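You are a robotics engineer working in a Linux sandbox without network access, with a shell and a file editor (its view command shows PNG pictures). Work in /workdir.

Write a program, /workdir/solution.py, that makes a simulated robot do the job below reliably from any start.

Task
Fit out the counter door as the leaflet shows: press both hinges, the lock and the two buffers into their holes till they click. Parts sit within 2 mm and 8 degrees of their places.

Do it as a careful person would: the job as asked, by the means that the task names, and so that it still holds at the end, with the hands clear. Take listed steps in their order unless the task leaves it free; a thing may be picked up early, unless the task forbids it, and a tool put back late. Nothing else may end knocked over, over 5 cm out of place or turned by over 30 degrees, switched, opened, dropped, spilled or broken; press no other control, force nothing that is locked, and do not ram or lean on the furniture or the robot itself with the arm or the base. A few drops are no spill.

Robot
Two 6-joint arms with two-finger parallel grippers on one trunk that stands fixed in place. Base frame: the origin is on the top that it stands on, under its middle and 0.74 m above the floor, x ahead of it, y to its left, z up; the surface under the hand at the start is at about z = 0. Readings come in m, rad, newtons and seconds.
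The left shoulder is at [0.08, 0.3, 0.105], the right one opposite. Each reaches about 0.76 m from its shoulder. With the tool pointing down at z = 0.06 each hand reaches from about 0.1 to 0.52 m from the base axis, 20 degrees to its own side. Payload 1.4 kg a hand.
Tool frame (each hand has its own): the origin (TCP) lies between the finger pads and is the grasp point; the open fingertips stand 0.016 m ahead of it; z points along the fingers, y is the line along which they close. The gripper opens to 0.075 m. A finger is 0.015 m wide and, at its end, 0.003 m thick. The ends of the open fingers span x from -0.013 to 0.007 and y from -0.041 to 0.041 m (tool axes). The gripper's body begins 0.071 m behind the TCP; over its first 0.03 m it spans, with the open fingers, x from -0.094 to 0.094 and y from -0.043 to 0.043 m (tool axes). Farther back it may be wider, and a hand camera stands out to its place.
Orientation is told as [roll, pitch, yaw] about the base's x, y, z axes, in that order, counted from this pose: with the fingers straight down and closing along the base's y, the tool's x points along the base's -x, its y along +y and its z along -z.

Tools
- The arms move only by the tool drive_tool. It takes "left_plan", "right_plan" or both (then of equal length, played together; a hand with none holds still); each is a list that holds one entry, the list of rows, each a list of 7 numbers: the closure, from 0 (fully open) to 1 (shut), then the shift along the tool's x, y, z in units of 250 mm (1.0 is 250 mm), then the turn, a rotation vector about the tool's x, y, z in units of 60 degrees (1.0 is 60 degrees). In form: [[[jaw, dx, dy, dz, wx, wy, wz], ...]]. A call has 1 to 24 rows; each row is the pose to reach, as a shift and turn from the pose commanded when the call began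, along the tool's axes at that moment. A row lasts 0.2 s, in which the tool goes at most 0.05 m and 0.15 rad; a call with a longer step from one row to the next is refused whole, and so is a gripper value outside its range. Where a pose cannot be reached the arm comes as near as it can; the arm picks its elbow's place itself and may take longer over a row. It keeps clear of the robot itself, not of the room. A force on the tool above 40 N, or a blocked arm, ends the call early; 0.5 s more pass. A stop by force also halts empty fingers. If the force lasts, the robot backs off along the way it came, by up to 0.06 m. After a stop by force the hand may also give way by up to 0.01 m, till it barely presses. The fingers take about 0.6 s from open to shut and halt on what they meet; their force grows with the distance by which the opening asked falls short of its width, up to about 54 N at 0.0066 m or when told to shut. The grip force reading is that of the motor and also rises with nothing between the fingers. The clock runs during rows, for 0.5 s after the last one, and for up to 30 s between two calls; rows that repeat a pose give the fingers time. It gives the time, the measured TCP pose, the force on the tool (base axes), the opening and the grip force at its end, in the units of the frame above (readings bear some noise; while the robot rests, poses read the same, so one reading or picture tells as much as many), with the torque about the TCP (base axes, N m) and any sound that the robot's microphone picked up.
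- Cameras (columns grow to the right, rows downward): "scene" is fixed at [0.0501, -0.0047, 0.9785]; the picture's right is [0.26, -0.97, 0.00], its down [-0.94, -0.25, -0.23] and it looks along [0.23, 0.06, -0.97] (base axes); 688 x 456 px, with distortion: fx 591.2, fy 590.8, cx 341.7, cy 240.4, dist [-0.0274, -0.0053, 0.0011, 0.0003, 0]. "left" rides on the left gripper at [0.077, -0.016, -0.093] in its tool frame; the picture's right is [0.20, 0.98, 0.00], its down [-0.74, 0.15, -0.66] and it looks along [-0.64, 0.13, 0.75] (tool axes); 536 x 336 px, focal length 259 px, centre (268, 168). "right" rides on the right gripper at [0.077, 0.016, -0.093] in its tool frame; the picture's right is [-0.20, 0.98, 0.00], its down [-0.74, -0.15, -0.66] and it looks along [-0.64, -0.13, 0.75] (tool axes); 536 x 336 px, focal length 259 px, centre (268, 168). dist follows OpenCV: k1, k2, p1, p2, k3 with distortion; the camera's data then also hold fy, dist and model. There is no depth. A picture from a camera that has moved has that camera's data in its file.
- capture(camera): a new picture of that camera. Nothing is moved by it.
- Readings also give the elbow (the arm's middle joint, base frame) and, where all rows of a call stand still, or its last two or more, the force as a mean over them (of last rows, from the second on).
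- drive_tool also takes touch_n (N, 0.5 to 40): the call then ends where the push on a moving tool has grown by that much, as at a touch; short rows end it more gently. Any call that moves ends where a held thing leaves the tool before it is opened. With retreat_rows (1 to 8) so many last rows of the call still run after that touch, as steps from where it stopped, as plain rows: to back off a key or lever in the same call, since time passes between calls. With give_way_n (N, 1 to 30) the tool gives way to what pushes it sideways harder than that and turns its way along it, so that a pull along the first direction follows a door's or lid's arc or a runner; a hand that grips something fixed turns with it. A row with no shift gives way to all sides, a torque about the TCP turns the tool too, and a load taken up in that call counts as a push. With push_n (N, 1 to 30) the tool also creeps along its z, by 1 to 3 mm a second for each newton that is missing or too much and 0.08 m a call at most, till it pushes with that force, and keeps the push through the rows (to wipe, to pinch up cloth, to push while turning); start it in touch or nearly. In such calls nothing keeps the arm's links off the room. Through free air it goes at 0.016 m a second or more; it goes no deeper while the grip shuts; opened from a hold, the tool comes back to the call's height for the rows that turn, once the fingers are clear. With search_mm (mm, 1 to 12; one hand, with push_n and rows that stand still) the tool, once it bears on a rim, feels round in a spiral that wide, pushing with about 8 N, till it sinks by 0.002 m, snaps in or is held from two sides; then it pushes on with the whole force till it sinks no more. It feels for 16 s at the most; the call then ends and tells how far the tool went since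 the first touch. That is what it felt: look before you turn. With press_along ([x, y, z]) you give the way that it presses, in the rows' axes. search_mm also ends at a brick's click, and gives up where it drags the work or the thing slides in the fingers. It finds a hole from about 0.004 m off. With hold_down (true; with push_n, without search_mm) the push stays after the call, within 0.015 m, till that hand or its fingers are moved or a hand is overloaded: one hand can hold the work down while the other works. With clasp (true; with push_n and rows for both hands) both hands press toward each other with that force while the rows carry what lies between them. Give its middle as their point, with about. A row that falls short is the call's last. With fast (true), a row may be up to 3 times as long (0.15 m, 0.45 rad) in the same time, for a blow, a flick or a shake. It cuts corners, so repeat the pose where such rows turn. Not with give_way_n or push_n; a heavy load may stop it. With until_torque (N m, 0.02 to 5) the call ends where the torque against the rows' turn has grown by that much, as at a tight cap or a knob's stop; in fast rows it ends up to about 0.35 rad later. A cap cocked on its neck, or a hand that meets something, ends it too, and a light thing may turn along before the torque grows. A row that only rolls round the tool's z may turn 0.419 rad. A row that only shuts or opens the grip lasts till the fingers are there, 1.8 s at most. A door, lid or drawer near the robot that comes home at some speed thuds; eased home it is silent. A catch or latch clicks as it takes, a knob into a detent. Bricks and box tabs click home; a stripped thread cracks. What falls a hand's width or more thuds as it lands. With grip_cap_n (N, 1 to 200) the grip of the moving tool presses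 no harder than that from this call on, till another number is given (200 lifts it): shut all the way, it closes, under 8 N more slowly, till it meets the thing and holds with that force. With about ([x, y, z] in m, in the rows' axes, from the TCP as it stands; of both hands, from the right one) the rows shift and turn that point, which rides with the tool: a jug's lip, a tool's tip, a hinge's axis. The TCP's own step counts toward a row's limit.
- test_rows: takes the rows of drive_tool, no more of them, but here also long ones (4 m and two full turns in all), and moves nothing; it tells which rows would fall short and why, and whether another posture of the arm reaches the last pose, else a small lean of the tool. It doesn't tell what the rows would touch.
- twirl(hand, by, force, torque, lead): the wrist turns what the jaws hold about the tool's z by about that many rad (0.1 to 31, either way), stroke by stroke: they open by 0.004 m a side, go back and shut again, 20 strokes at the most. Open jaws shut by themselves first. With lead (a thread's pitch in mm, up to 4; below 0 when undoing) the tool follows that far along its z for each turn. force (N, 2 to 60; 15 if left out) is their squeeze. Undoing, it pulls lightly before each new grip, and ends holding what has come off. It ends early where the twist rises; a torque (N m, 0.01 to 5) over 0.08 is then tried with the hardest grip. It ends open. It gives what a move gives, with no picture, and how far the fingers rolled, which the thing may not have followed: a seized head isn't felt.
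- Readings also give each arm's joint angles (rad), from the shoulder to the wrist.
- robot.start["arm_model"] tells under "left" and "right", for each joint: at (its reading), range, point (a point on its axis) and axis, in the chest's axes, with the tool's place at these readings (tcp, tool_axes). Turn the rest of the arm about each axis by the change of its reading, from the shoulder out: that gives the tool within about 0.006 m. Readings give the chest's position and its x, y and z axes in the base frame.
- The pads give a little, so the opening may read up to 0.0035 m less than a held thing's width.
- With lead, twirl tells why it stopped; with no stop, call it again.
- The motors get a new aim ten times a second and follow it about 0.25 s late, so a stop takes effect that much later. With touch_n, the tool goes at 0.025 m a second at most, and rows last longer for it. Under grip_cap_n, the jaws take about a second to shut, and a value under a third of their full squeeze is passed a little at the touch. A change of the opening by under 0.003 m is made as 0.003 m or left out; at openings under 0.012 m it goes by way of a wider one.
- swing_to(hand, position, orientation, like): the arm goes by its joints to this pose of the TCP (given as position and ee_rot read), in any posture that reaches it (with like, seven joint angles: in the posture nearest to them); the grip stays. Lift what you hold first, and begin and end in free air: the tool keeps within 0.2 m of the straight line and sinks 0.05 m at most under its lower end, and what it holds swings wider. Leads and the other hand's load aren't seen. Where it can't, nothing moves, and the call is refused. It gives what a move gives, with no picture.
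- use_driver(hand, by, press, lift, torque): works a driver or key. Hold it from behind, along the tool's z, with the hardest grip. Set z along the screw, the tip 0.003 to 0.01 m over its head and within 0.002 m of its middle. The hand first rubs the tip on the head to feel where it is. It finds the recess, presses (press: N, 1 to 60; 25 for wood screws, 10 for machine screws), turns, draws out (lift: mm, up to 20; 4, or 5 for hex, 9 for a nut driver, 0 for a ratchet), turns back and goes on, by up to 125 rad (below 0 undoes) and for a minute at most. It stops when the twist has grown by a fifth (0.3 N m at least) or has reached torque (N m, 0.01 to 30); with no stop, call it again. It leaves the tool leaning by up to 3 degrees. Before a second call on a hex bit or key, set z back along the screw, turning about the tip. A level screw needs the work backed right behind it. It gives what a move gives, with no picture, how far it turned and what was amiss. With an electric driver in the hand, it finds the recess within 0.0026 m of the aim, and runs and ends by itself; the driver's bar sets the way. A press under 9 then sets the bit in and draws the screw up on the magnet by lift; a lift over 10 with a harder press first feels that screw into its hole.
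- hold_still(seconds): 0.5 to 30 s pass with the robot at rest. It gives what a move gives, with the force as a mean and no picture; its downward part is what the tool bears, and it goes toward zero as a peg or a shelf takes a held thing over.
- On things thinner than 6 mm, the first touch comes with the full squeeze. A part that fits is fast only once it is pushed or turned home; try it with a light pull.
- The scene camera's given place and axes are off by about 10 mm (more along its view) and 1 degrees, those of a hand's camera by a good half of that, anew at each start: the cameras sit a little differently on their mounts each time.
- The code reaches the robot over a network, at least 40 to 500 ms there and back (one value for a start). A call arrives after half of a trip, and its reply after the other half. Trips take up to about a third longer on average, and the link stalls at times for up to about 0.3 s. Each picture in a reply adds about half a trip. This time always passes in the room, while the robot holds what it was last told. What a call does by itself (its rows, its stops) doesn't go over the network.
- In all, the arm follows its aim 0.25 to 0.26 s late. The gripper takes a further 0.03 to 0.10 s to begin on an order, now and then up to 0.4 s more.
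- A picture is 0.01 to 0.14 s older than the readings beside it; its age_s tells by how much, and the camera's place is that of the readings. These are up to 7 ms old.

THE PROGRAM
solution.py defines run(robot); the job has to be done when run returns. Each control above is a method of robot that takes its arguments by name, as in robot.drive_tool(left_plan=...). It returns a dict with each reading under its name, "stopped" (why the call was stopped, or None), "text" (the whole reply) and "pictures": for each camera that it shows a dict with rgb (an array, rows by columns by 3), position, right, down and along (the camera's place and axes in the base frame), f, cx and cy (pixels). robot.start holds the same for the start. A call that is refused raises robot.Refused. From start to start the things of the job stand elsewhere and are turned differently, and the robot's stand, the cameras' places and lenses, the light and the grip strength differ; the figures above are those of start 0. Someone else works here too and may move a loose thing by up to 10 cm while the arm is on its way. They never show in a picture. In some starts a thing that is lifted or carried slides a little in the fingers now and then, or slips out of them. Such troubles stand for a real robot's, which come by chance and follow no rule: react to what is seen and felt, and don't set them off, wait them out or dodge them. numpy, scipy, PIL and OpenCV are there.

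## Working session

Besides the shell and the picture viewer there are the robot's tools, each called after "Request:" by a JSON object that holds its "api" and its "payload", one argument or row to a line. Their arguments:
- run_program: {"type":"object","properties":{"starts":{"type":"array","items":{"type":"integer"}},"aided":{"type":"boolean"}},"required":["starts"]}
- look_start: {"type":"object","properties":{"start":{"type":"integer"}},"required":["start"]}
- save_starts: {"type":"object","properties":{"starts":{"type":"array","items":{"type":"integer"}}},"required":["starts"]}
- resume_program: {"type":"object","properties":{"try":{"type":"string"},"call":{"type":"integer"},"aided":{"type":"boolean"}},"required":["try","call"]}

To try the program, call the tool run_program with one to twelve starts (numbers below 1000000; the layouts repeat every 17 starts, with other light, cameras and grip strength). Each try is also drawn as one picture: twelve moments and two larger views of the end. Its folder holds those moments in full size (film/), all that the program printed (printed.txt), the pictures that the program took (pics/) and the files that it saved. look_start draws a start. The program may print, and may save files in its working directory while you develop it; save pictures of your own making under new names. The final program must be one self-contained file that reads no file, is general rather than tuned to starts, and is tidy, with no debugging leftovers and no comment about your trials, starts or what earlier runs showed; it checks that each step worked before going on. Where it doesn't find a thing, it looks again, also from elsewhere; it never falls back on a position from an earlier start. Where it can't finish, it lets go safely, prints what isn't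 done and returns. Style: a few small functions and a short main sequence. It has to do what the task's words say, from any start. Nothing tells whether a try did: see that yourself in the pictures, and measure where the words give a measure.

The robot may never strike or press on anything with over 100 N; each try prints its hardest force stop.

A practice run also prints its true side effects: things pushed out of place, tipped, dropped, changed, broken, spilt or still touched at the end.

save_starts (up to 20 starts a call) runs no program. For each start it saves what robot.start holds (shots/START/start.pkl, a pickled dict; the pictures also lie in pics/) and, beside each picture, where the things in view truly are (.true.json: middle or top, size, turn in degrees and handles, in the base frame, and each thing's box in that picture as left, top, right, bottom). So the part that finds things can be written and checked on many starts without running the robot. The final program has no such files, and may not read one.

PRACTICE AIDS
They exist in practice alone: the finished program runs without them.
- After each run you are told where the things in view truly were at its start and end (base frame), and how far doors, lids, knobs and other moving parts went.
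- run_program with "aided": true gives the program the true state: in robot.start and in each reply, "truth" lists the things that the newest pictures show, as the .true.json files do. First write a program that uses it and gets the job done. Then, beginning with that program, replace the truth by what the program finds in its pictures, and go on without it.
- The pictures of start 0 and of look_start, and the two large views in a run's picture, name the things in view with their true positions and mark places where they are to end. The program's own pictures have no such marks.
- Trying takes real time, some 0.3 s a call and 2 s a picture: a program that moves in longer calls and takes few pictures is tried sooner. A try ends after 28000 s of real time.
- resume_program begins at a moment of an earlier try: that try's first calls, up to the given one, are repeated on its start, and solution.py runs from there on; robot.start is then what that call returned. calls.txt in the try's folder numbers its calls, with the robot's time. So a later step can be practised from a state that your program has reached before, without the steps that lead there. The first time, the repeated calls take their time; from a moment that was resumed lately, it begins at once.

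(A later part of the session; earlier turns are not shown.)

View /workdir/v/m.png

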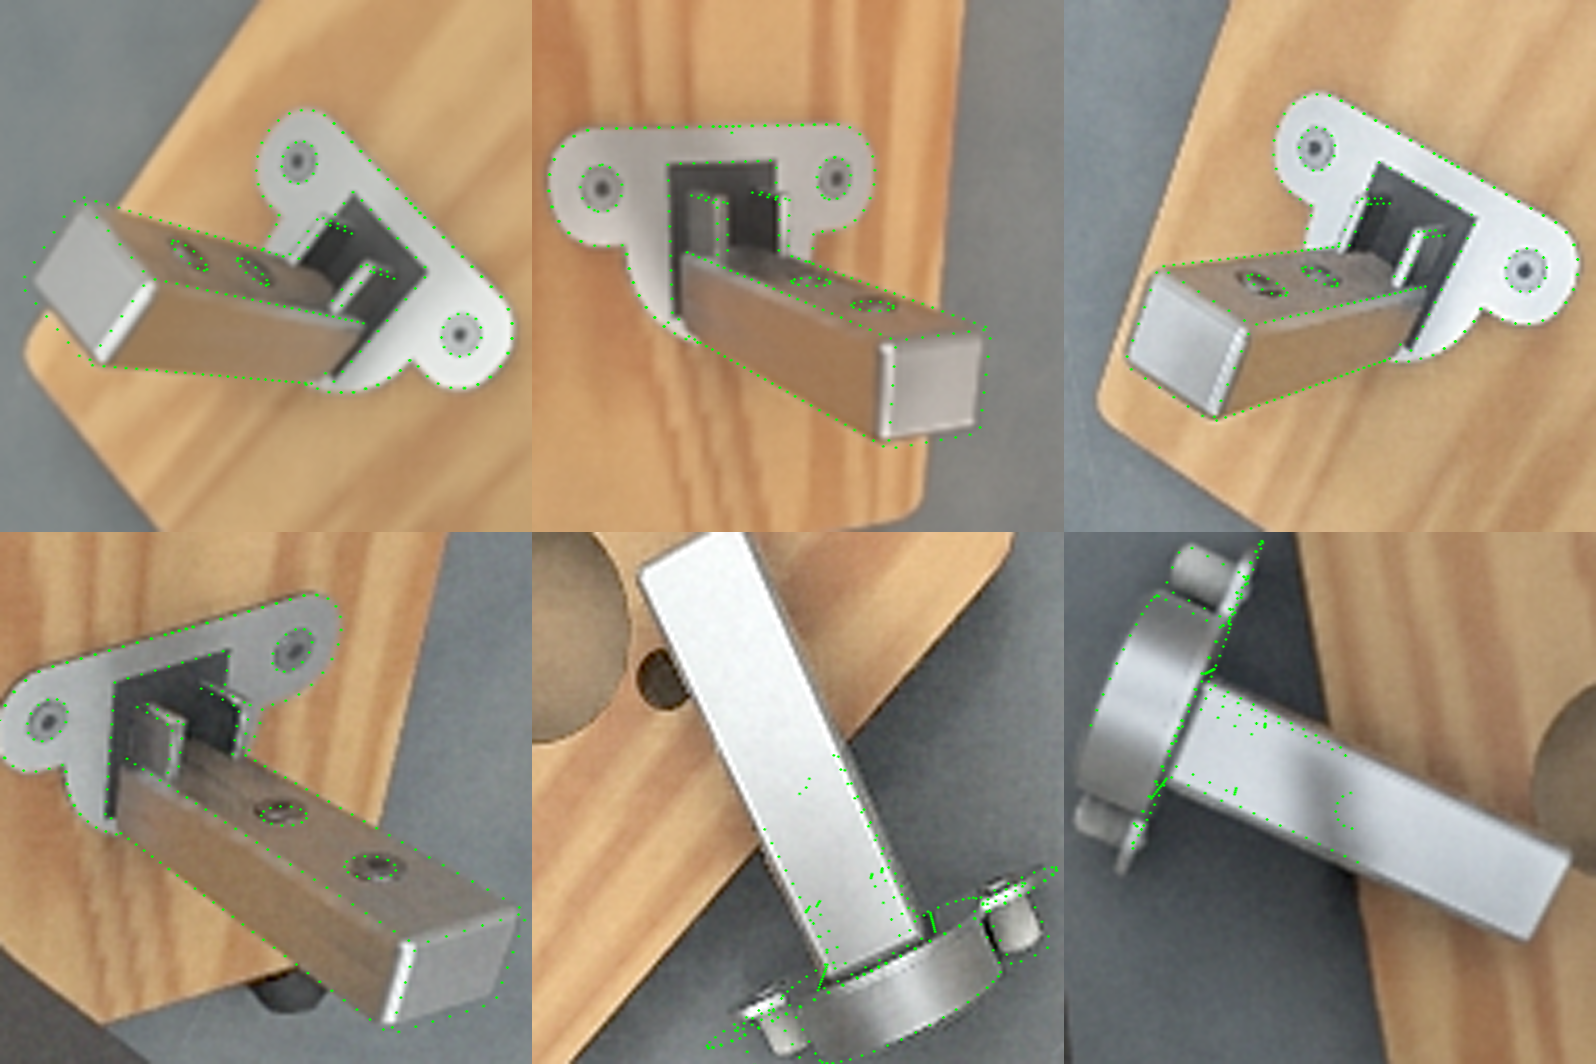

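```bash
cd /workdir; ls; ls src dev; wc -l src/* dev/*.py
```

```text
__pycache__
dev
pics
runs
shots
solution.py
src
start0
v
dev:
base.py
build.sh
cal.pkl
cal.py
cal0.py
cal2.py
cal9.pkl
col.py
door_geo.py
e1.py
e2.py
e3.py
e4.py
e5.py
fing.pkl
kin.py
lib.py
mont.py
t1.py
t10.py
t2.py
t3.py
t4.py
t5.py
t6.py
t7.py
t8.py
t9.py
truthworld.py
wrap.py

src:
10_geometry.py
20_shapes.py
30_vision.py
40_arm.py
50_bench.py
60_survey.py
  110 src/10_geometry.py
  133 src/20_shapes.py
  142 src/30_vision.py
  186 src/40_arm.py
  179 src/50_bench.py
   54 src/60_survey.py
   61 dev/base.py
   45 dev/cal.py
   22 dev/cal0.py
   25 dev/cal2.py
   19 dev/col.py
   43 dev/door_geo.py
   23 dev/e1.py
   56 dev/e2.py
   42 dev/e3.py
   51 dev/e4.py
   33 dev/e5.py
   53 dev/kin.py
   62 dev/lib.py
   16 dev/mont.py
   15 dev/t1.py
   47 dev/t10.py
   12 dev/t2.py
   24 dev/t3.py
   39 dev/t4.py
   19 dev/t5.py
   11 dev/t6.py
   11 dev/t7.py
   36 dev/t8.py
   20 dev/t9.py
    9 dev/truthworld.py
   26 dev/wrap.py
 1624 total
```

```bash
cd /workdir; cat src/00* src/10_geometry.py src/20_shapes.py src/30_vision.py 2>/dev/null
```

```text
"""Fit out the counter door: press in both hinges, then the lock, then the two buffers.

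The arms calibrate themselves on the door and the parts boards, find each part by fitting its
shape to the pictures, and plan a grip that suits both the part's rest and its hole.
"""
from collections import namedtuple
from itertools import permutations, product

import cv2
import numpy as np
from numpy.linalg import inv, norm
from scipy.optimize import least_squares
from scipy.sparse.csgraph import dijkstra
from scipy.spatial import ConvexHull
from scipy.spatial.transform import Rotation

MM, DEG = 0.001, np.pi / 180
X, Y, Z = np.eye(3)


# ---------------------------------------------------------------- poses and solids

def pose(turn=None, at=(0.0, 0.0, 0.0)):
    """A 4x4 pose, or a stack of them, from rotation matrices and places."""
    turn, at = np.eye(3) if turn is None else turn, np.asarray(at, float)
    out = np.zeros(np.broadcast_shapes(turn.shape[:-2], at.shape[:-1]) + (4, 4))
    out[..., :3, :3], out[..., :3, 3], out[..., 3, 3] = turn, at, 1
    return out


def about(axis, angle):
    """Rotation matrices about a unit axis."""
    k, a = np.cross(np.eye(3), axis), np.asarray(angle, float)[..., None, None]
    return np.eye(3) + np.sin(a) * k + (1 - np.cos(a)) * (k @ k)


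def twist(x):
    """The pose given by a rotation vector followed by a shift."""
    return pose(Rotation.from_rotvec(x[..., :3]).as_matrix(), x[..., 3:])


def untwist(T):
    return np.concatenate([Rotation.from_matrix(T[..., :3, :3]).as_rotvec(), T[..., :3, 3]], -1)


def carry(T, points):
    """Points, given in the frame T (or a stack of frames), in the frame outside it."""
    return points @ np.swapaxes(T[..., :3, :3], -1, -2) + T[..., None, :3, 3]


def unit(v):
    return v / np.maximum(norm(v, axis=-1, keepdims=True), 1e-12)


def lattice(*axes):
    return np.stack(np.meshgrid(*axes, indexing="ij"), -1).reshape(-1, len(axes)).astype(float)


def span(reach, step):
    return np.arange(-round(reach / step), round(reach / step) + 1) * step


def hull(points):
    """A convex solid as rows (normal, offset), which are negative inside it."""
    return np.unique(ConvexHull(points).equations.round(7), axis=0)


def box(low, high):
    return np.c_[np.r_[np.eye(3), -np.eye(3)], np.r_[-np.array(high, float), low]]


def placed(T, solids, grow=0.0):
    back = inv(T)
    return [solid @ back - [0, 0, 0, grow] for solid in solids]


def beam(start, end, radius):
    along = unit(end - start)
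    side = unit(np.cross(along, Z + 0.01 * X))
    frame = pose(np.c_[side, np.cross(along, side), along], start)
    return placed(frame, [box([0, 0, 0], [0, 0, norm(end - start)])], radius)[0]


def stacked(solids):
    return np.concatenate(solids).astype("f4"), np.cumsum([0] + [len(s) for s in solids[:-1]])


def distance(solids, points):
    """How far, at least, each point lies outside all the solids."""
    planes, firsts = stacked(solids)
    flat, out = points.reshape(-1, 3).astype("f4"), []
    for chunk in np.array_split(flat, len(flat) // 8000 + 1):
        heights = planes[:, :3] @ chunk.T + planes[:, 3:]
        out.append(np.min([h.max(0) for h in np.split(heights, firsts[1:])], 0))
    return np.concatenate(out).reshape(points.shape[:-1])


def crosses(solids, starts, ends):
    """Which of the segments pass through a solid."""
    if not solids or not len(starts):
        return np.zeros(len(starts), bool)
    planes, firsts = stacked(solids)
    a = starts.astype("f4") @ planes[:, :3].T + planes[:, 3]
    slope = (ends - starts).astype("f4") @ planes[:, :3].T + np.float32(1e-12)
    t = -a / slope
    enter = np.maximum.reduceat(np.where(slope < 0, t, 0), firsts, axis=1)
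    leave = np.minimum.reduceat(np.where(slope < 0, 1, t), firsts, axis=1)
    return (np.maximum(enter, 0) < np.minimum(leave, 1)).any(1)


# ---------------------------------------------------------------- shapes (drawn in mm)

def circle(r, x=0.0, y=0.0, n=24):
    angles = (np.arange(n) + 0.5) * 2 * np.pi / n
    return np.c_[x + r * np.cos(angles), y + r * np.sin(angles)]


def oblong(x0, x1, y0, y1, r=0.0):
    """A rectangle's outline, its corners rounded by r."""
    corners = np.array([[x1 - r, y1 - r], [x0 + r, y1 - r], [x0 + r, y0 + r], [x1 - r, y0 + r]])
    return np.repeat(corners, 6, 0) + circle(r) if r else corners


def level(outline, z):
    return np.c_[outline, np.full(len(outline), z)] * MM


def prism(outline, z0, z1, top=None):
    return level(outline, z0), level(outline if top is None else top, z1)


def stations(loop, pitch):
    """Evenly spaced points round a loop, with the direction and the number of the side of each."""
    sides = np.roll(loop, -1, 0) - loop
    ends = np.cumsum(norm(sides, axis=1))
    count = max(8, round(ends[-1] / pitch))
    run = (np.arange(count) + 0.5) * ends[-1] / count
    side = np.searchsorted(ends, run)
    way = unit(sides[side])
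    return loop[side] + sides[side] - (ends[side] - run)[:, None] * way, way, side


def skin_points(pieces, extra=16):
    """The pieces' main corners, and more points in the widest gaps between them."""
    chosen = np.unique(np.vstack([loop[::len(loop) // 4] for piece in pieces for loop in piece]), axis=0)
    dense = np.vstack([stations(loop, 3 * MM)[0] for low, high in pieces for loop in np.linspace(low, high, 7)])
    for _ in range(extra):
        chosen = np.vstack([chosen, dense[norm(dense[:, None] - chosen, axis=2).min(1).argmax()]])
    return chosen


class Shape:
    """Convex pieces and flat marks on them, with samples of the edges that a camera sees.

    A tone says whether the thing or the mark is lighter (1) or darker (-1) than what is round it.
    """

    def __init__(self, pieces, marks=(), tone=0, pitch=2.5, edges=True):
        self.solids = [hull(np.vstack(piece)) for piece in pieces]
        self.cores = placed(np.eye(4), self.solids, -0.25 * MM)
        self.boxes = [box(np.vstack(piece).min(0), np.vstack(piece).max(0)) for piece in pieces]
        self.corners = np.vstack([np.vstack(piece) for piece in pieces])
        self.centre = (self.corners.min(0) + self.corners.max(0)) / 2
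        self.skin = skin_points(pieces)
        self.tone, self.rows = tone, []
        for low, high in pieces if edges else ():
            self.add_piece(low, high, pitch * MM)
        for loop, mark_tone in marks:
            at, way, _ = stations(loop, min(pitch * MM, np.ptp(loop, axis=0).max() / 4))
            up = unit(np.cross(loop, np.roll(loop, -1, 0)).sum(0))
            self.add(at + 0.05 * MM * up, way, up, up, np.cross(way, up), mark_tone, False)
        rows = np.vstack(self.rows or [np.zeros((1, 17))])
        rows = rows[distance(self.solids, rows[:, :3] + 0.2 * MM * rows[:, 9:12]) > 0.1 * MM]
        self.at, self.way, self.face_a, self.face_b, self.out = np.split(rows[:, :15], 5, 1)
        self.tones, self.outline_only = rows[:, 15], rows[:, 16] > 0

    def add(self, at, way, face_a, face_b, out, tone, outline_only):
        columns = [np.broadcast_to(v, at.shape) for v in (at, way, face_a, face_b, out)]
        self.rows.append(np.hstack(columns + [np.tile([tone, outline_only], (len(at), 1))]))

    def add_piece(self, low, high, pitch):
        faces = unit(np.cross(np.roll(low, -1, 0) - low, high - low))
        for loop, lid in ((low, -Z), (high, Z)):
            at, way, side = stations(loop, pitch)
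            self.add(at, way, lid, faces[side], lid + faces[side], self.tone, self.tone != 0)
        for a, b, face, before in zip(low, high, faces, np.roll(faces, 1, 0)):
            count = int(norm(b - a) / pitch + 0.3)
            at = a + (b - a) * (np.arange(count)[:, None] + 0.5) / max(count, 1)
            self.add(at, unit(b - a), face, before, face + before, self.tone, self.tone != 0 or len(low) > 8)

    def visible(self, eye):
        """The numbers of the edge samples that show from a point in the shape's own frame."""
        sight = eye - self.at
        a, b = (sight * self.face_a).sum(1) > 0, (sight * self.face_b).sum(1) > 0
        shown = np.flatnonzero(np.where(self.outline_only, a ^ b, a | b))
        at = self.at[shown]
        if self.tone:
            beyond = at + 0.5 * MM * unit(self.out[shown])
            return shown[~crosses(self.solids, 2 * beyond - eye, eye)]
        return shown[~crosses(self.cores, at, eye)]


def slab(outline, thickness, holes=()):
    marks = [(level(outline, 0), 1)] + [(level(circle(r, x, y), 0), -1) for x, y, r in holes]
    (x0, y0), (x1, y1) = outline.min(0), outline.max(0)
    return Shape([prism(oblong(x0, x1, y0, y1), -thickness, 0)], marks, pitch=5, edges=False)


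def finger_pieces(side, profile, gap=0.0):
    """A finger from rows (z, rear x, front x, inner y, outer y), as it stands when shut."""
    loops = [level(oblong(x0, x1, *np.sort(side * (gap + np.array([y0, y1])))), z)
             for z, x0, x1, y0, y1 in profile]
    return list(zip(loops, loops[1:]))


SLAB_TOP = 18 * MM
CUPS, LOCK_HOLE, BUFFER_HOLES = [(-95, 78), (95, 78)], (0, -74), [(-138, -82), (138, -82)]
DOOR = slab(oblong(-160, 160, -100, 100), 18,
            [(x, y, 17.6) for x, y in CUPS] + [(x + s, y - 9.5, 4.1) for x, y in CUPS for s in (-22.5, 22.5)]
            + [(*LOCK_HOLE, 9.6), (-13.5, -60.5, 2.7), (13.5, -60.5, 2.7)] + [(x, y, 3.1) for x, y in BUFFER_HOLES])
BOARD = slab(oblong(-62.5, 62.5, -90, 90, 6), 18)
LEAFLET = slab(oblong(-210, 210, 0, 306), 3)
LEAFLET_LEAN = pose(about(X, 60 * DEG))

# A part's origin is the point that comes to lie in the middle of its hole's mouth; z is up.
HINGE = Shape(
    [prism(oblong(-31, 31, -18.5, -0.5, 9), 0, 1.5), prism(circle(18.5), 0, 1.5), prism(circle(17.3), -12, 0),
     prism(circle(3.9, -22.5, -9.5, 12), -10, 0), prism(circle(3.9, 22.5, -9.5, 12), -10, 0),
     prism(oblong(-7.7, 7.7, 2.7, 16.7), 1.5, 68)],
    [(level(oblong(-10.5, 10.5, -12.5, 12.5), 1.5), -1)]
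    + [(level(circle(1.5, x, -9.5), 1.5), -1) for x in (-22.5, 22.5)]
    + [(level(circle(1.5, 0, z), -2.7) @ about(X, -90 * DEG), -1) for z in (32, 50)])
LOCK = Shape(
    [prism(oblong(-19.7, 19.7, -19.7, 19.7), 0, 13), prism(oblong(-8.5, 8.5, -24, -19.7), 4, 10),
     prism(circle(9), -16, 0), prism(circle(2.4, -13.5, 13.5, 12), -14, 0), prism(circle(2.4, 13.5, 13.5, 12), -14, 0)],
    [(level(circle(2.7, x, 13.5), 13), 0) for x in (-13.5, 13.5)], pitch=2)
BUFFER = Shape([prism(circle(8), 0, 9), prism(circle(8), 9, 11, circle(6)), prism(circle(2.8, n=12), -9, 0)],
               tone=-1, pitch=1.3)

FINGER = [(-71, -94, 7, 4, 27), (-51.7, -63.4, 6.6, 3.1, 23.1), (-29.5, -42.8, 6.6, 1.8, 13.8),
          (-14.6, -29.5, 6.5, 0.9, 7.6), (-2.1, -18.6, 6.3, 0.2, 5.5), (12.8, -4.7, 6.2, 0, 2.8)]
FINGERS = {side: Shape(finger_pieces(side, FINGER), edges=False) for side in (-1, 1)}
OPEN_FINGERS = Shape([piece for side in (-1, 1) for piece in finger_pieces(side, FINGER[1:], 37.5)], tone=-1, pitch=2)
# ---------------------------------------------------------------- fitting shapes to pictures

Edges = namedtuple("Edges", "at pixel normal tone")
Matches = namedtuple("Matches", "at pixel normal weight")
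BINS = 16


class View:
    """A picture, the pose of its camera, and the solids that stood in the way of it."""

    def __init__(self, picture, camera, blockers):
        self.rgb, self.camera, self.blockers, self.maps = picture["rgb"], camera, blockers, {}
        self.focal = np.array([picture["f"], picture.get("fy", picture["f"])])
        self.middle = np.array([picture["cx"], picture["cy"]]) - 0.5
        if "dist" in picture:
            lens = np.c_[np.r_[np.diag(self.focal), [[0, 0]]], np.r_[self.middle, 1]]
            self.rgb = cv2.undistort(self.rgb, lens, np.array(picture["dist"], float))
        self.size = np.array(self.rgb.shape[1::-1])

    @property
    def eye(self):
        return self.camera[:3, 3]

    def project(self, points, camera=None):
        camera = self.camera if camera is None else camera
        local = (points - camera[:3, 3]) @ camera[:3, :3]
        return local[..., :2] / np.maximum(local[..., 2:], 1e-3) * self.focal + self.middle

    def inside(self, pixels, border=0):
        return ((pixels >= border) & (pixels <= self.size - 1 - border)).all(-1)

    def sees(self, points, blockers=(), border=4):
        return self.inside(self.project(points), border) & ~crosses(self.blockers + list(blockers), points, self.eye)

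    def edges(self, shape, T, blockers=()):
        """The shape's visible edge samples, as they would lie in the picture."""
        shown = shape.visible(carry(inv(T), self.eye)[0])
        shown = shown[self.sees(carry(T, shape.at[shown]), blockers)]
        at = shape.at[shown]
        pixel, ahead, outside = (self.project(carry(T, at + 1e-4 * v))
                                 for v in (0, shape.way[shown], shape.out[shown]))
        normal = unit(ahead - pixel)[:, ::-1] * [1, -1]
        normal *= np.where(((outside - pixel) * normal).sum(1) < 0, -1, 1)[:, None]
        return Edges(at, pixel, normal, shape.tones[shown])

    def edge_maps(self, spread):
        """Per direction, how much each pixel is like an edge: first those that get darker, then any."""
        if spread not in self.maps:
            image = cv2.GaussianBlur(self.rgb.astype("f4"), (0, 0), 0.8)
            scale = 8 * (cv2.GaussianBlur(image.mean(2), (0, 0), 1.5)[..., None] + 25)
            gx, gy = cv2.Sobel(image, -1, 1, 0) / scale, cv2.Sobel(image, -1, 0, 1) / scale
            xx, xy, yy, dx, dy = ((g).mean(2) for g in (gx * gx, gx * gy, gy * gy, gx, gy))
            darker, lighter, either = [], [], []
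            for c, s in zip(*(f(np.arange(BINS // 2, dtype="f4") * 2 * np.pi / BINS) for f in (np.cos, np.sin))):
                power = np.maximum(c * c * xx + 2 * c * s * xy + s * s * yy, 0)
                like = (255 * power / (power + 0.04 ** 2) * (power / (xx + yy + 1e-9)) ** 3).astype("u1")
                falls = c * dx + s * dy < 0
                darker.append(like * falls), lighter.append(like * ~falls), either.append(like)
            disc = cv2.getStructuringElement(cv2.MORPH_ELLIPSE, (2 * spread + 1,) * 2)
            self.maps[spread] = np.array([cv2.dilate(m, disc) for m in darker + lighter + either])
        return self.maps[spread]

    def likeness(self, edges, shifts, spread):
        """The summed edge likeness of the samples, for each of some shifts in pixels."""
        turn = np.arctan2(edges.normal[:, 1], edges.normal[:, 0]) + np.pi * (edges.tone < 0)
        way = np.rint(turn * BINS / (2 * np.pi)).astype(int) % BINS
        layer = np.where(edges.tone == 0, BINS + way % (BINS // 2), way)
        (width, height), maps = self.size, self.edge_maps(spread)
        index = layer * width * height + np.rint(edges.pixel).astype(int) @ [1, width]
        moved = index + (np.rint(shifts).astype(int) @ [1, width])[:, None]
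        return maps.take(moved, mode="clip").sum(1) / 255

    def match(self, edges, reach):
        """For each edge sample, the likeliest edge of the picture along its normal."""
        steps = span(reach + 1, 0.5)
        grid = (edges.pixel[:, None] + edges.normal[:, None] * steps[:, None]).astype("f4")
        along = edges.normal[:, None, ::-1].astype("f4") * np.float32([0.7, -0.7])
        image = self.rgb.astype("f4")
        line = sum(cv2.remap(image, grid + k * along, None, cv2.INTER_CUBIC, borderMode=cv2.BORDER_REPLICATE)
                   for k in (-1, 0, 1)) / 3
        change, tone = line[:, 2:] - line[:, :-2], edges.tone[:, None]
        slope = np.where(tone == 0, norm(change, axis=2) / 3 ** 0.5, -tone * change.mean(2))
        before, here, after = slope[:, :-2], slope[:, 1:-1], slope[:, 2:]
        contrast = np.maximum(here, 0) / (line[:, 2:-2].mean(2) + 25)
        strength = contrast ** 2 / (contrast ** 2 + 0.08 ** 2) * (here >= before) * (here > after)
        pick = np.arange(len(grid)), (strength * np.exp(-(steps[2:-2] / reach) ** 2)).argmax(1)
        peak = np.clip(0.25 * (after - before) / np.maximum(2 * here - before - after, 1e-6), -0.25, 0.25)
        offset = steps[2:-2][pick[1]] + peak[pick]
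        return Matches(edges.at, edges.pixel + edges.normal * offset[:, None], edges.normal, strength[pick])

    def misses(self, matches, T, camera=None):
        return ((self.project(carry(T, matches.at), camera) - matches.pixel) * matches.normal).sum(1)


def agreement(views, shape, T, blockers=()):
    """How well, from 0 to 1, the pictures show the shape at this pose, and on how many samples."""
    total = count = 0
    for view in views:
        edges = view.edges(shape, T, blockers)
        total, count = total + view.likeness(edges, np.zeros((1, 2)), 1)[0], count + len(edges.at)
    return total / (count + 12), count


def sweep(views, shape, poses, shifts, blockers=(), spread=1, keep=4):
    """Try each pose at each shift and give the few that match the pictures best."""
    found = []
    for T in poses:
        total, count, centre = np.zeros(len(shifts)), 12, carry(T, shape.centre)
        for view in views:
            edges = view.edges(shape, T, blockers)
            total += view.likeness(edges, view.project(centre + shifts) - view.project(centre), spread)
            count += len(edges.at)
        found.append((total.max() / count, pose(at=shifts[total.argmax()]) @ T))
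    return [T for _, T in sorted(found, key=lambda f: -f[0])[:keep]]


def pull(view, matches, T, frame, reach):
    """Weighted linear equations for the twist of T, in a frame's axes, that puts its edges on their matches."""
    miss = view.misses(matches, T)
    slope = np.stack([view.misses(matches, pose(at=1e-5 * axis) @ T) - miss for axis in frame[:3, :3].T], 1) / 1e-5
    weight = np.sqrt(matches.weight) / (1 + (3 * miss / reach) ** 2) / reach
    return np.c_[np.cross(carry(inv(frame) @ T, matches.at), slope), slope, miss] * weight[:, None]


def refine(views, shape, T, doubt, blockers=(), frame=None, reaches=(3, 2, 1.5, 1.5), expected=None):
    """Pull a pose onto the pictures' edges; doubt is its spread (turn, shift) in a frame's axes."""
    frame = pose(at=carry(T, shape.centre)[0]) if frame is None else frame
    expected = T if expected is None else expected
    for reach in reaches:
        seen = [(view, view.edges(shape, T, blockers)) for view in views]
        seen = [(view, view.match(edges, reach)) for view, edges in seen if len(edges.at)]
        for _ in range(3):
            prior = np.c_[np.eye(6), untwist(inv(frame) @ T @ inv(expected) @ frame)] / doubt[:, None]
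            rows = np.vstack([prior] + [pull(view, matches, T, frame, reach) for view, matches in seen])
            T = frame @ twist(np.linalg.lstsq(rows[:, :6], -rows[:, 6], rcond=None)[0]) @ inv(frame) @ T
    return T


def spread_of(turn, shift):
    return np.r_[np.broadcast_to(turn, 3) * DEG, np.broadcast_to(shift, 3) * MM]
```

```bash
cd /workdir; cat src/40_arm.py
```

```text
# ---------------------------------------------------------------- one arm

UPPER, FORE, WRIST, BEND = 0.264, 0.2522, 0.074, 0.2402
WRIST_IN_TOOL = np.array([-0.044, 0.0, -0.166])
LOW = np.array([-2.4, -1.53, 0.035, -1.535, -1.535, -2.059])
HIGH = np.array([2.4, 2.05, 3.05, 1.535, 1.535, 2.059])
DOWN = np.diag([-1.0, 1.0, -1.0])
OPEN = 75 * MM
PALM = box([-0.094, -0.05, -0.101], [0.02, 0.05, -0.068])
LINK_MIX = np.array([[0, 1 - k, k, 0] for k in (0, 0.25, 0.5, 0.75, 1)] + [[0, 0, 0.5, 0.5], [0, 0, 0, 1]])
HAND_BALLS = MM * np.array(
    [[-44, 0, z, 36] for z in (-105, -135)] + [[x, y, -85, 18] for x in (-80, -44, -8) for y in (-35, 0, 35)]
    + [[x, 0, -105, 14] for x in (10, 35, 60)] + [[85, y, -102, 19] for y in (-16, 16)])


def skeleton(q):
    """The places of the shoulder, elbow and wrist joints and the tool's pose, seen from the arm's foot."""
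    yaw, lean = about(Z, q[..., 0]), np.cumsum(q[..., 1:4], -1) - [0, BEND, 0]
    links = np.stack([np.sin(lean), 0 * lean, np.cos(lean)], -1) * [[UPPER], [FORE], [WRIST]]
    joints = (np.cumsum(np.insert(links, 0, 0, -2), -2) + 0.02 * X) @ np.swapaxes(yaw, -1, -2)
    turn = yaw @ about(Y, lean[..., 2]) @ about(X, q[..., 4]) @ about(Z, q[..., 5])
    return joints, pose(turn, joints[..., 3, :] - turn @ WRIST_IN_TOOL)


def angles_for(T):
    """The joint angles for a tool pose seen from the arm's foot; nan where there are none."""
    x, y, z = np.moveaxis(T[..., :3, 3] + T[..., :3, :3] @ WRIST_IN_TOOL, -1, 0)
    yaw = np.arctan2(y, x)
    turn = about(Z, -yaw) @ T[..., :3, :3]
    lean = np.arctan2(turn[..., 0, 2], turn[..., 2, 2]) % (2 * np.pi)
    out, up = np.hypot(x, y) - 0.02 - WRIST * np.sin(lean), z - WRIST * np.cos(lean)
    with np.errstate(invalid="ignore"):
        bend = np.arccos((out ** 2 + up ** 2 - UPPER ** 2 - FORE ** 2) / (2 * UPPER * FORE))
    shoulder = np.arctan2(out, up) - np.arctan2(FORE * np.sin(bend), UPPER + FORE * np.cos(bend))
    return np.stack([yaw, shoulder, bend + BEND, lean - shoulder - bend - BEND,
                     -np.arcsin(np.clip(turn[..., 1, 2], -1, 1)), np.arctan2(turn[..., 1, 0], turn[..., 1, 1])], -1)


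def slack(q):
    """How far the joints are from their limits."""
    return np.nan_to_num(np.minimum(q - LOW, HIGH - q).min(-1), nan=-1)


def gravity(q):
    """Roughly the torque, in N m, that the arm's weight puts on each joint."""
    lean = np.cumsum(q[..., 1:4], -1) - [0, BEND, 0]
    return (np.sin(lean) * [9.0, 5.4, 1.7]) @ np.c_[np.zeros(3), np.tri(3), np.zeros((3, 2))]


def friction(q):
    """How far each joint's aim has to lead before the joint moves."""
    return ([0.55, 0.22, 0.25, 0.8, 0.85, 1.0] + np.abs(gravity(q)) * [0, 0.115, 0.125, 0.3, 0, 0]) * DEG


def finger_poses(tool, opening):
    return [(FINGERS[side], tool @ pose(at=side * opening / 2 * Y)) for side in (-1, 1)]


def camera_pose(picture):
    axes = np.c_[picture["right"], picture["down"], picture["along"]]
    return pose(Rotation.from_matrix(axes).as_matrix(), picture["position"])


class Arm:
    """An arm's joints as read (q) and as commanded (aim), and the errors found in its model."""

    def __init__(self, robot, hand):
        self.robot, self.hand, self.side = robot, hand, 1 if hand == "left" else -1
        self.plain_foot = pose(at=[0.06, 0.3 * self.side, 0.105])
        self.read(robot.start)
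        self.plain_mount = inv(self.plain(self.q)) @ camera_pose(robot.start["pictures"][hand])
        self.aim, self.droop, self.opening, self.load = self.q, np.zeros(6), OPEN, None
        self.mount_seen = self.mount_firmness = None
        self.set_errors(np.zeros(25))

    def set_errors(self, errors):
        """Errors count in units of their usual spread: joint zeros, backlash, flex, foot, camera mount."""
        self.errors, self.zeros = errors, 2.5 * DEG * errors[:6]
        self.backlash = ([0.17, 0.2, 0.1, 0.1, 0.1, 0.1] + 0.07 * errors[6:12]) * DEG
        self.flex = (0.08 + 0.05 * errors[12]) * DEG
        self.foot = self.plain_foot @ twist(spread_of(1, 6) * errors[13:19])
        self.mount = self.plain_mount @ twist(spread_of(0.6, [4, 4, 7]) * errors[19:])

    def offsets(self, q, lead=0.0):
        """How far the links truly are from the motors' angles."""
        weight = gravity(q)
        return self.zeros + self.flex * weight + self.backlash * np.tanh(5 * weight - 2 * lead / friction(q))

    def read(self, reply):
        turn = Rotation.from_euler("xyz", reply[self.hand + "_ee_rot"]).as_matrix() @ DOWN
        self.q = angles_for(inv(self.plain_foot) @ pose(turn, reply[self.hand + "_position"]))
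        self.width, self.reply = reply[self.hand + "_width"], reply

    def plain(self, q):
        return self.plain_foot @ skeleton(q)[1]

    def tool(self, q=None, aim=None):
        """The tool's true pose, now or at other readings."""
        q, aim = (self.q, self.aim) if q is None else (q, aim)
        return self.foot @ skeleton(q + self.offsets(q, aim - q))[1]

    def solve(self, T):
        links = angles_for(inv(self.foot) @ T)
        return links - self.offsets(links - self.offsets(links))

    def balls(self, q, opening):
        """Centres and radii of balls that stand for the arm, its fingers and what they hold."""
        joints, tool = skeleton(q + self.offsets(q))
        links = carry(self.foot, LINK_MIX @ joints)
        small = [carry(T, finger.skin) for finger, T in finger_poses(np.eye(4), opening)]
        small += [carry(self.load.in_hand, self.load.shape.skin)] if self.load else []
        hand = np.vstack([HAND_BALLS[:, :3]] + small)
        radii = np.r_[np.full(len(LINK_MIX), 0.042), HAND_BALLS[:, 3], np.zeros(len(hand) - len(HAND_BALLS))]
        return np.concatenate([links, carry(self.foot @ tool, hand)], -2), radii

    def link_solids(self):
        joints, tool = carry(self.foot, skeleton(self.q + self.zeros)[0]), self.tool()
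        chain = np.vstack([joints[0] - 0.08 * Z, joints, carry(tool, HAND_BALLS[0, :3])])
        return [beam(a, b, 0.04) for a, b in zip(chain, chain[1:])] + placed(tool, [PALM])

    def finger_solids(self, grow):
        return [s for finger, T in finger_poses(self.tool(), self.width) for s in placed(T, finger.solids, grow)]

    def solids(self):
        stalk = beam(*carry(self.tool(), np.array([[0, 0, -0.105], [0.085, 0, -0.102]])), 0.025)
        return self.link_solids() + self.finger_solids(5 * MM) + [stalk]

    def sync(self):
        """Make the commanded pose known again, by commanding the present one outright."""
        self.aim = np.clip(self.q, LOW + 0.01, HIGH - 0.01)
        T = self.plain(self.aim)
        self.read(self.robot.swing_to(hand=self.hand, position=T[:3, 3].tolist(),
                                      orientation=Rotation.from_matrix(T[:3, :3] @ DOWN).as_euler("xyz").tolist()))

    def play(self, aims, **options):
        """Drive through joint aims, a row for each; gives the reason if the call was stopped."""
        for first in range(0, len(aims), 20):
            chunk = np.clip(aims[first:first + 20], LOW, HIGH)
            moves = untwist(inv(self.plain(self.aim)) @ self.plain(chunk))
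            rows = [[1 - self.opening / OPEN, *(m[3:] / 0.25).tolist(), *(m[:3] / (60 * DEG)).tolist()] for m in moves]
            self.read(self.robot.drive_tool(**{self.hand + "_plan": [rows]}, **options))
            self.aim = self.q if self.reply["stopped"] else chunk[-1]
            if self.reply["stopped"]:
                return self.reply["stopped"]
        return None

    def paced(self, corners, stride):
        """Joint aims from the present one through some corners, in steps that a row allows."""
        aims = [self.aim]
        for corner in corners:
            fine = self.plain(np.linspace(aims[-1], corner, 13))
            steps = untwist(inv(fine[:-1]) @ fine[1:])
            rows = 12 * max(norm(steps[:, :3], axis=1).max() / 0.14, norm(steps[:, 3:], axis=1).max() / stride)
            aims += list(np.linspace(aims[-1], corner, int(rows) + 2)[1:])
        return aims[1:]

    def follow(self, corners, stride=0.045, rest=3, **options):
        """Go through joint poses, each aim leading its joint by the friction that holds it back."""
        aims, stuck, lead = [], self.q, self.aim - self.q
        for q in corners:
            moves = np.abs(q - stuck) > 0.12 * DEG
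            lead = np.where(moves, np.sign(q - stuck) * friction(q) + self.droop, lead)
            stuck = np.where(moves, q, stuck)
            aims.append(stuck + lead)
        return self.play(self.paced(aims, stride) + aims[-1:] * rest, **options)

    def slide(self, T, step=0.008, **options):
        """Move the tool straight to a pose."""
        start = self.tool()
        move = untwist(inv(start) @ T)
        count = int(max(norm(move[3:]) / step, norm(move[:3]) / 0.06)) + 1
        path = self.solve(start @ twist(np.linspace(move / count, move, count)))
        return self.follow(path[slack(path) > -0.03], **options) if (slack(path) > -0.03).any() else "out of reach"

    def settle(self, T):
        """Bring the tool exactly to a pose, shaking the joints free of their friction ever more gently."""
        q = self.solve(T)
        shake = 1.3 * friction(q) * [1, 1, -1, 1, -1, 1]
        aims = [q + self.droop + shake * (-1) ** k * (1 - 0.08 * k) for k in range(7) for _ in range(2)]
        stopped = self.play(self.paced(aims + [q + self.droop] * 2, 0.045))
        self.droop = np.clip(self.droop + 0.7 * (q - self.q), -DEG, DEG)
        return stopped

    def set_jaws(self, opening, **options):
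        self.opening = float(np.clip(opening, 0, OPEN))
        return self.play([self.aim] * 2, **options)
```

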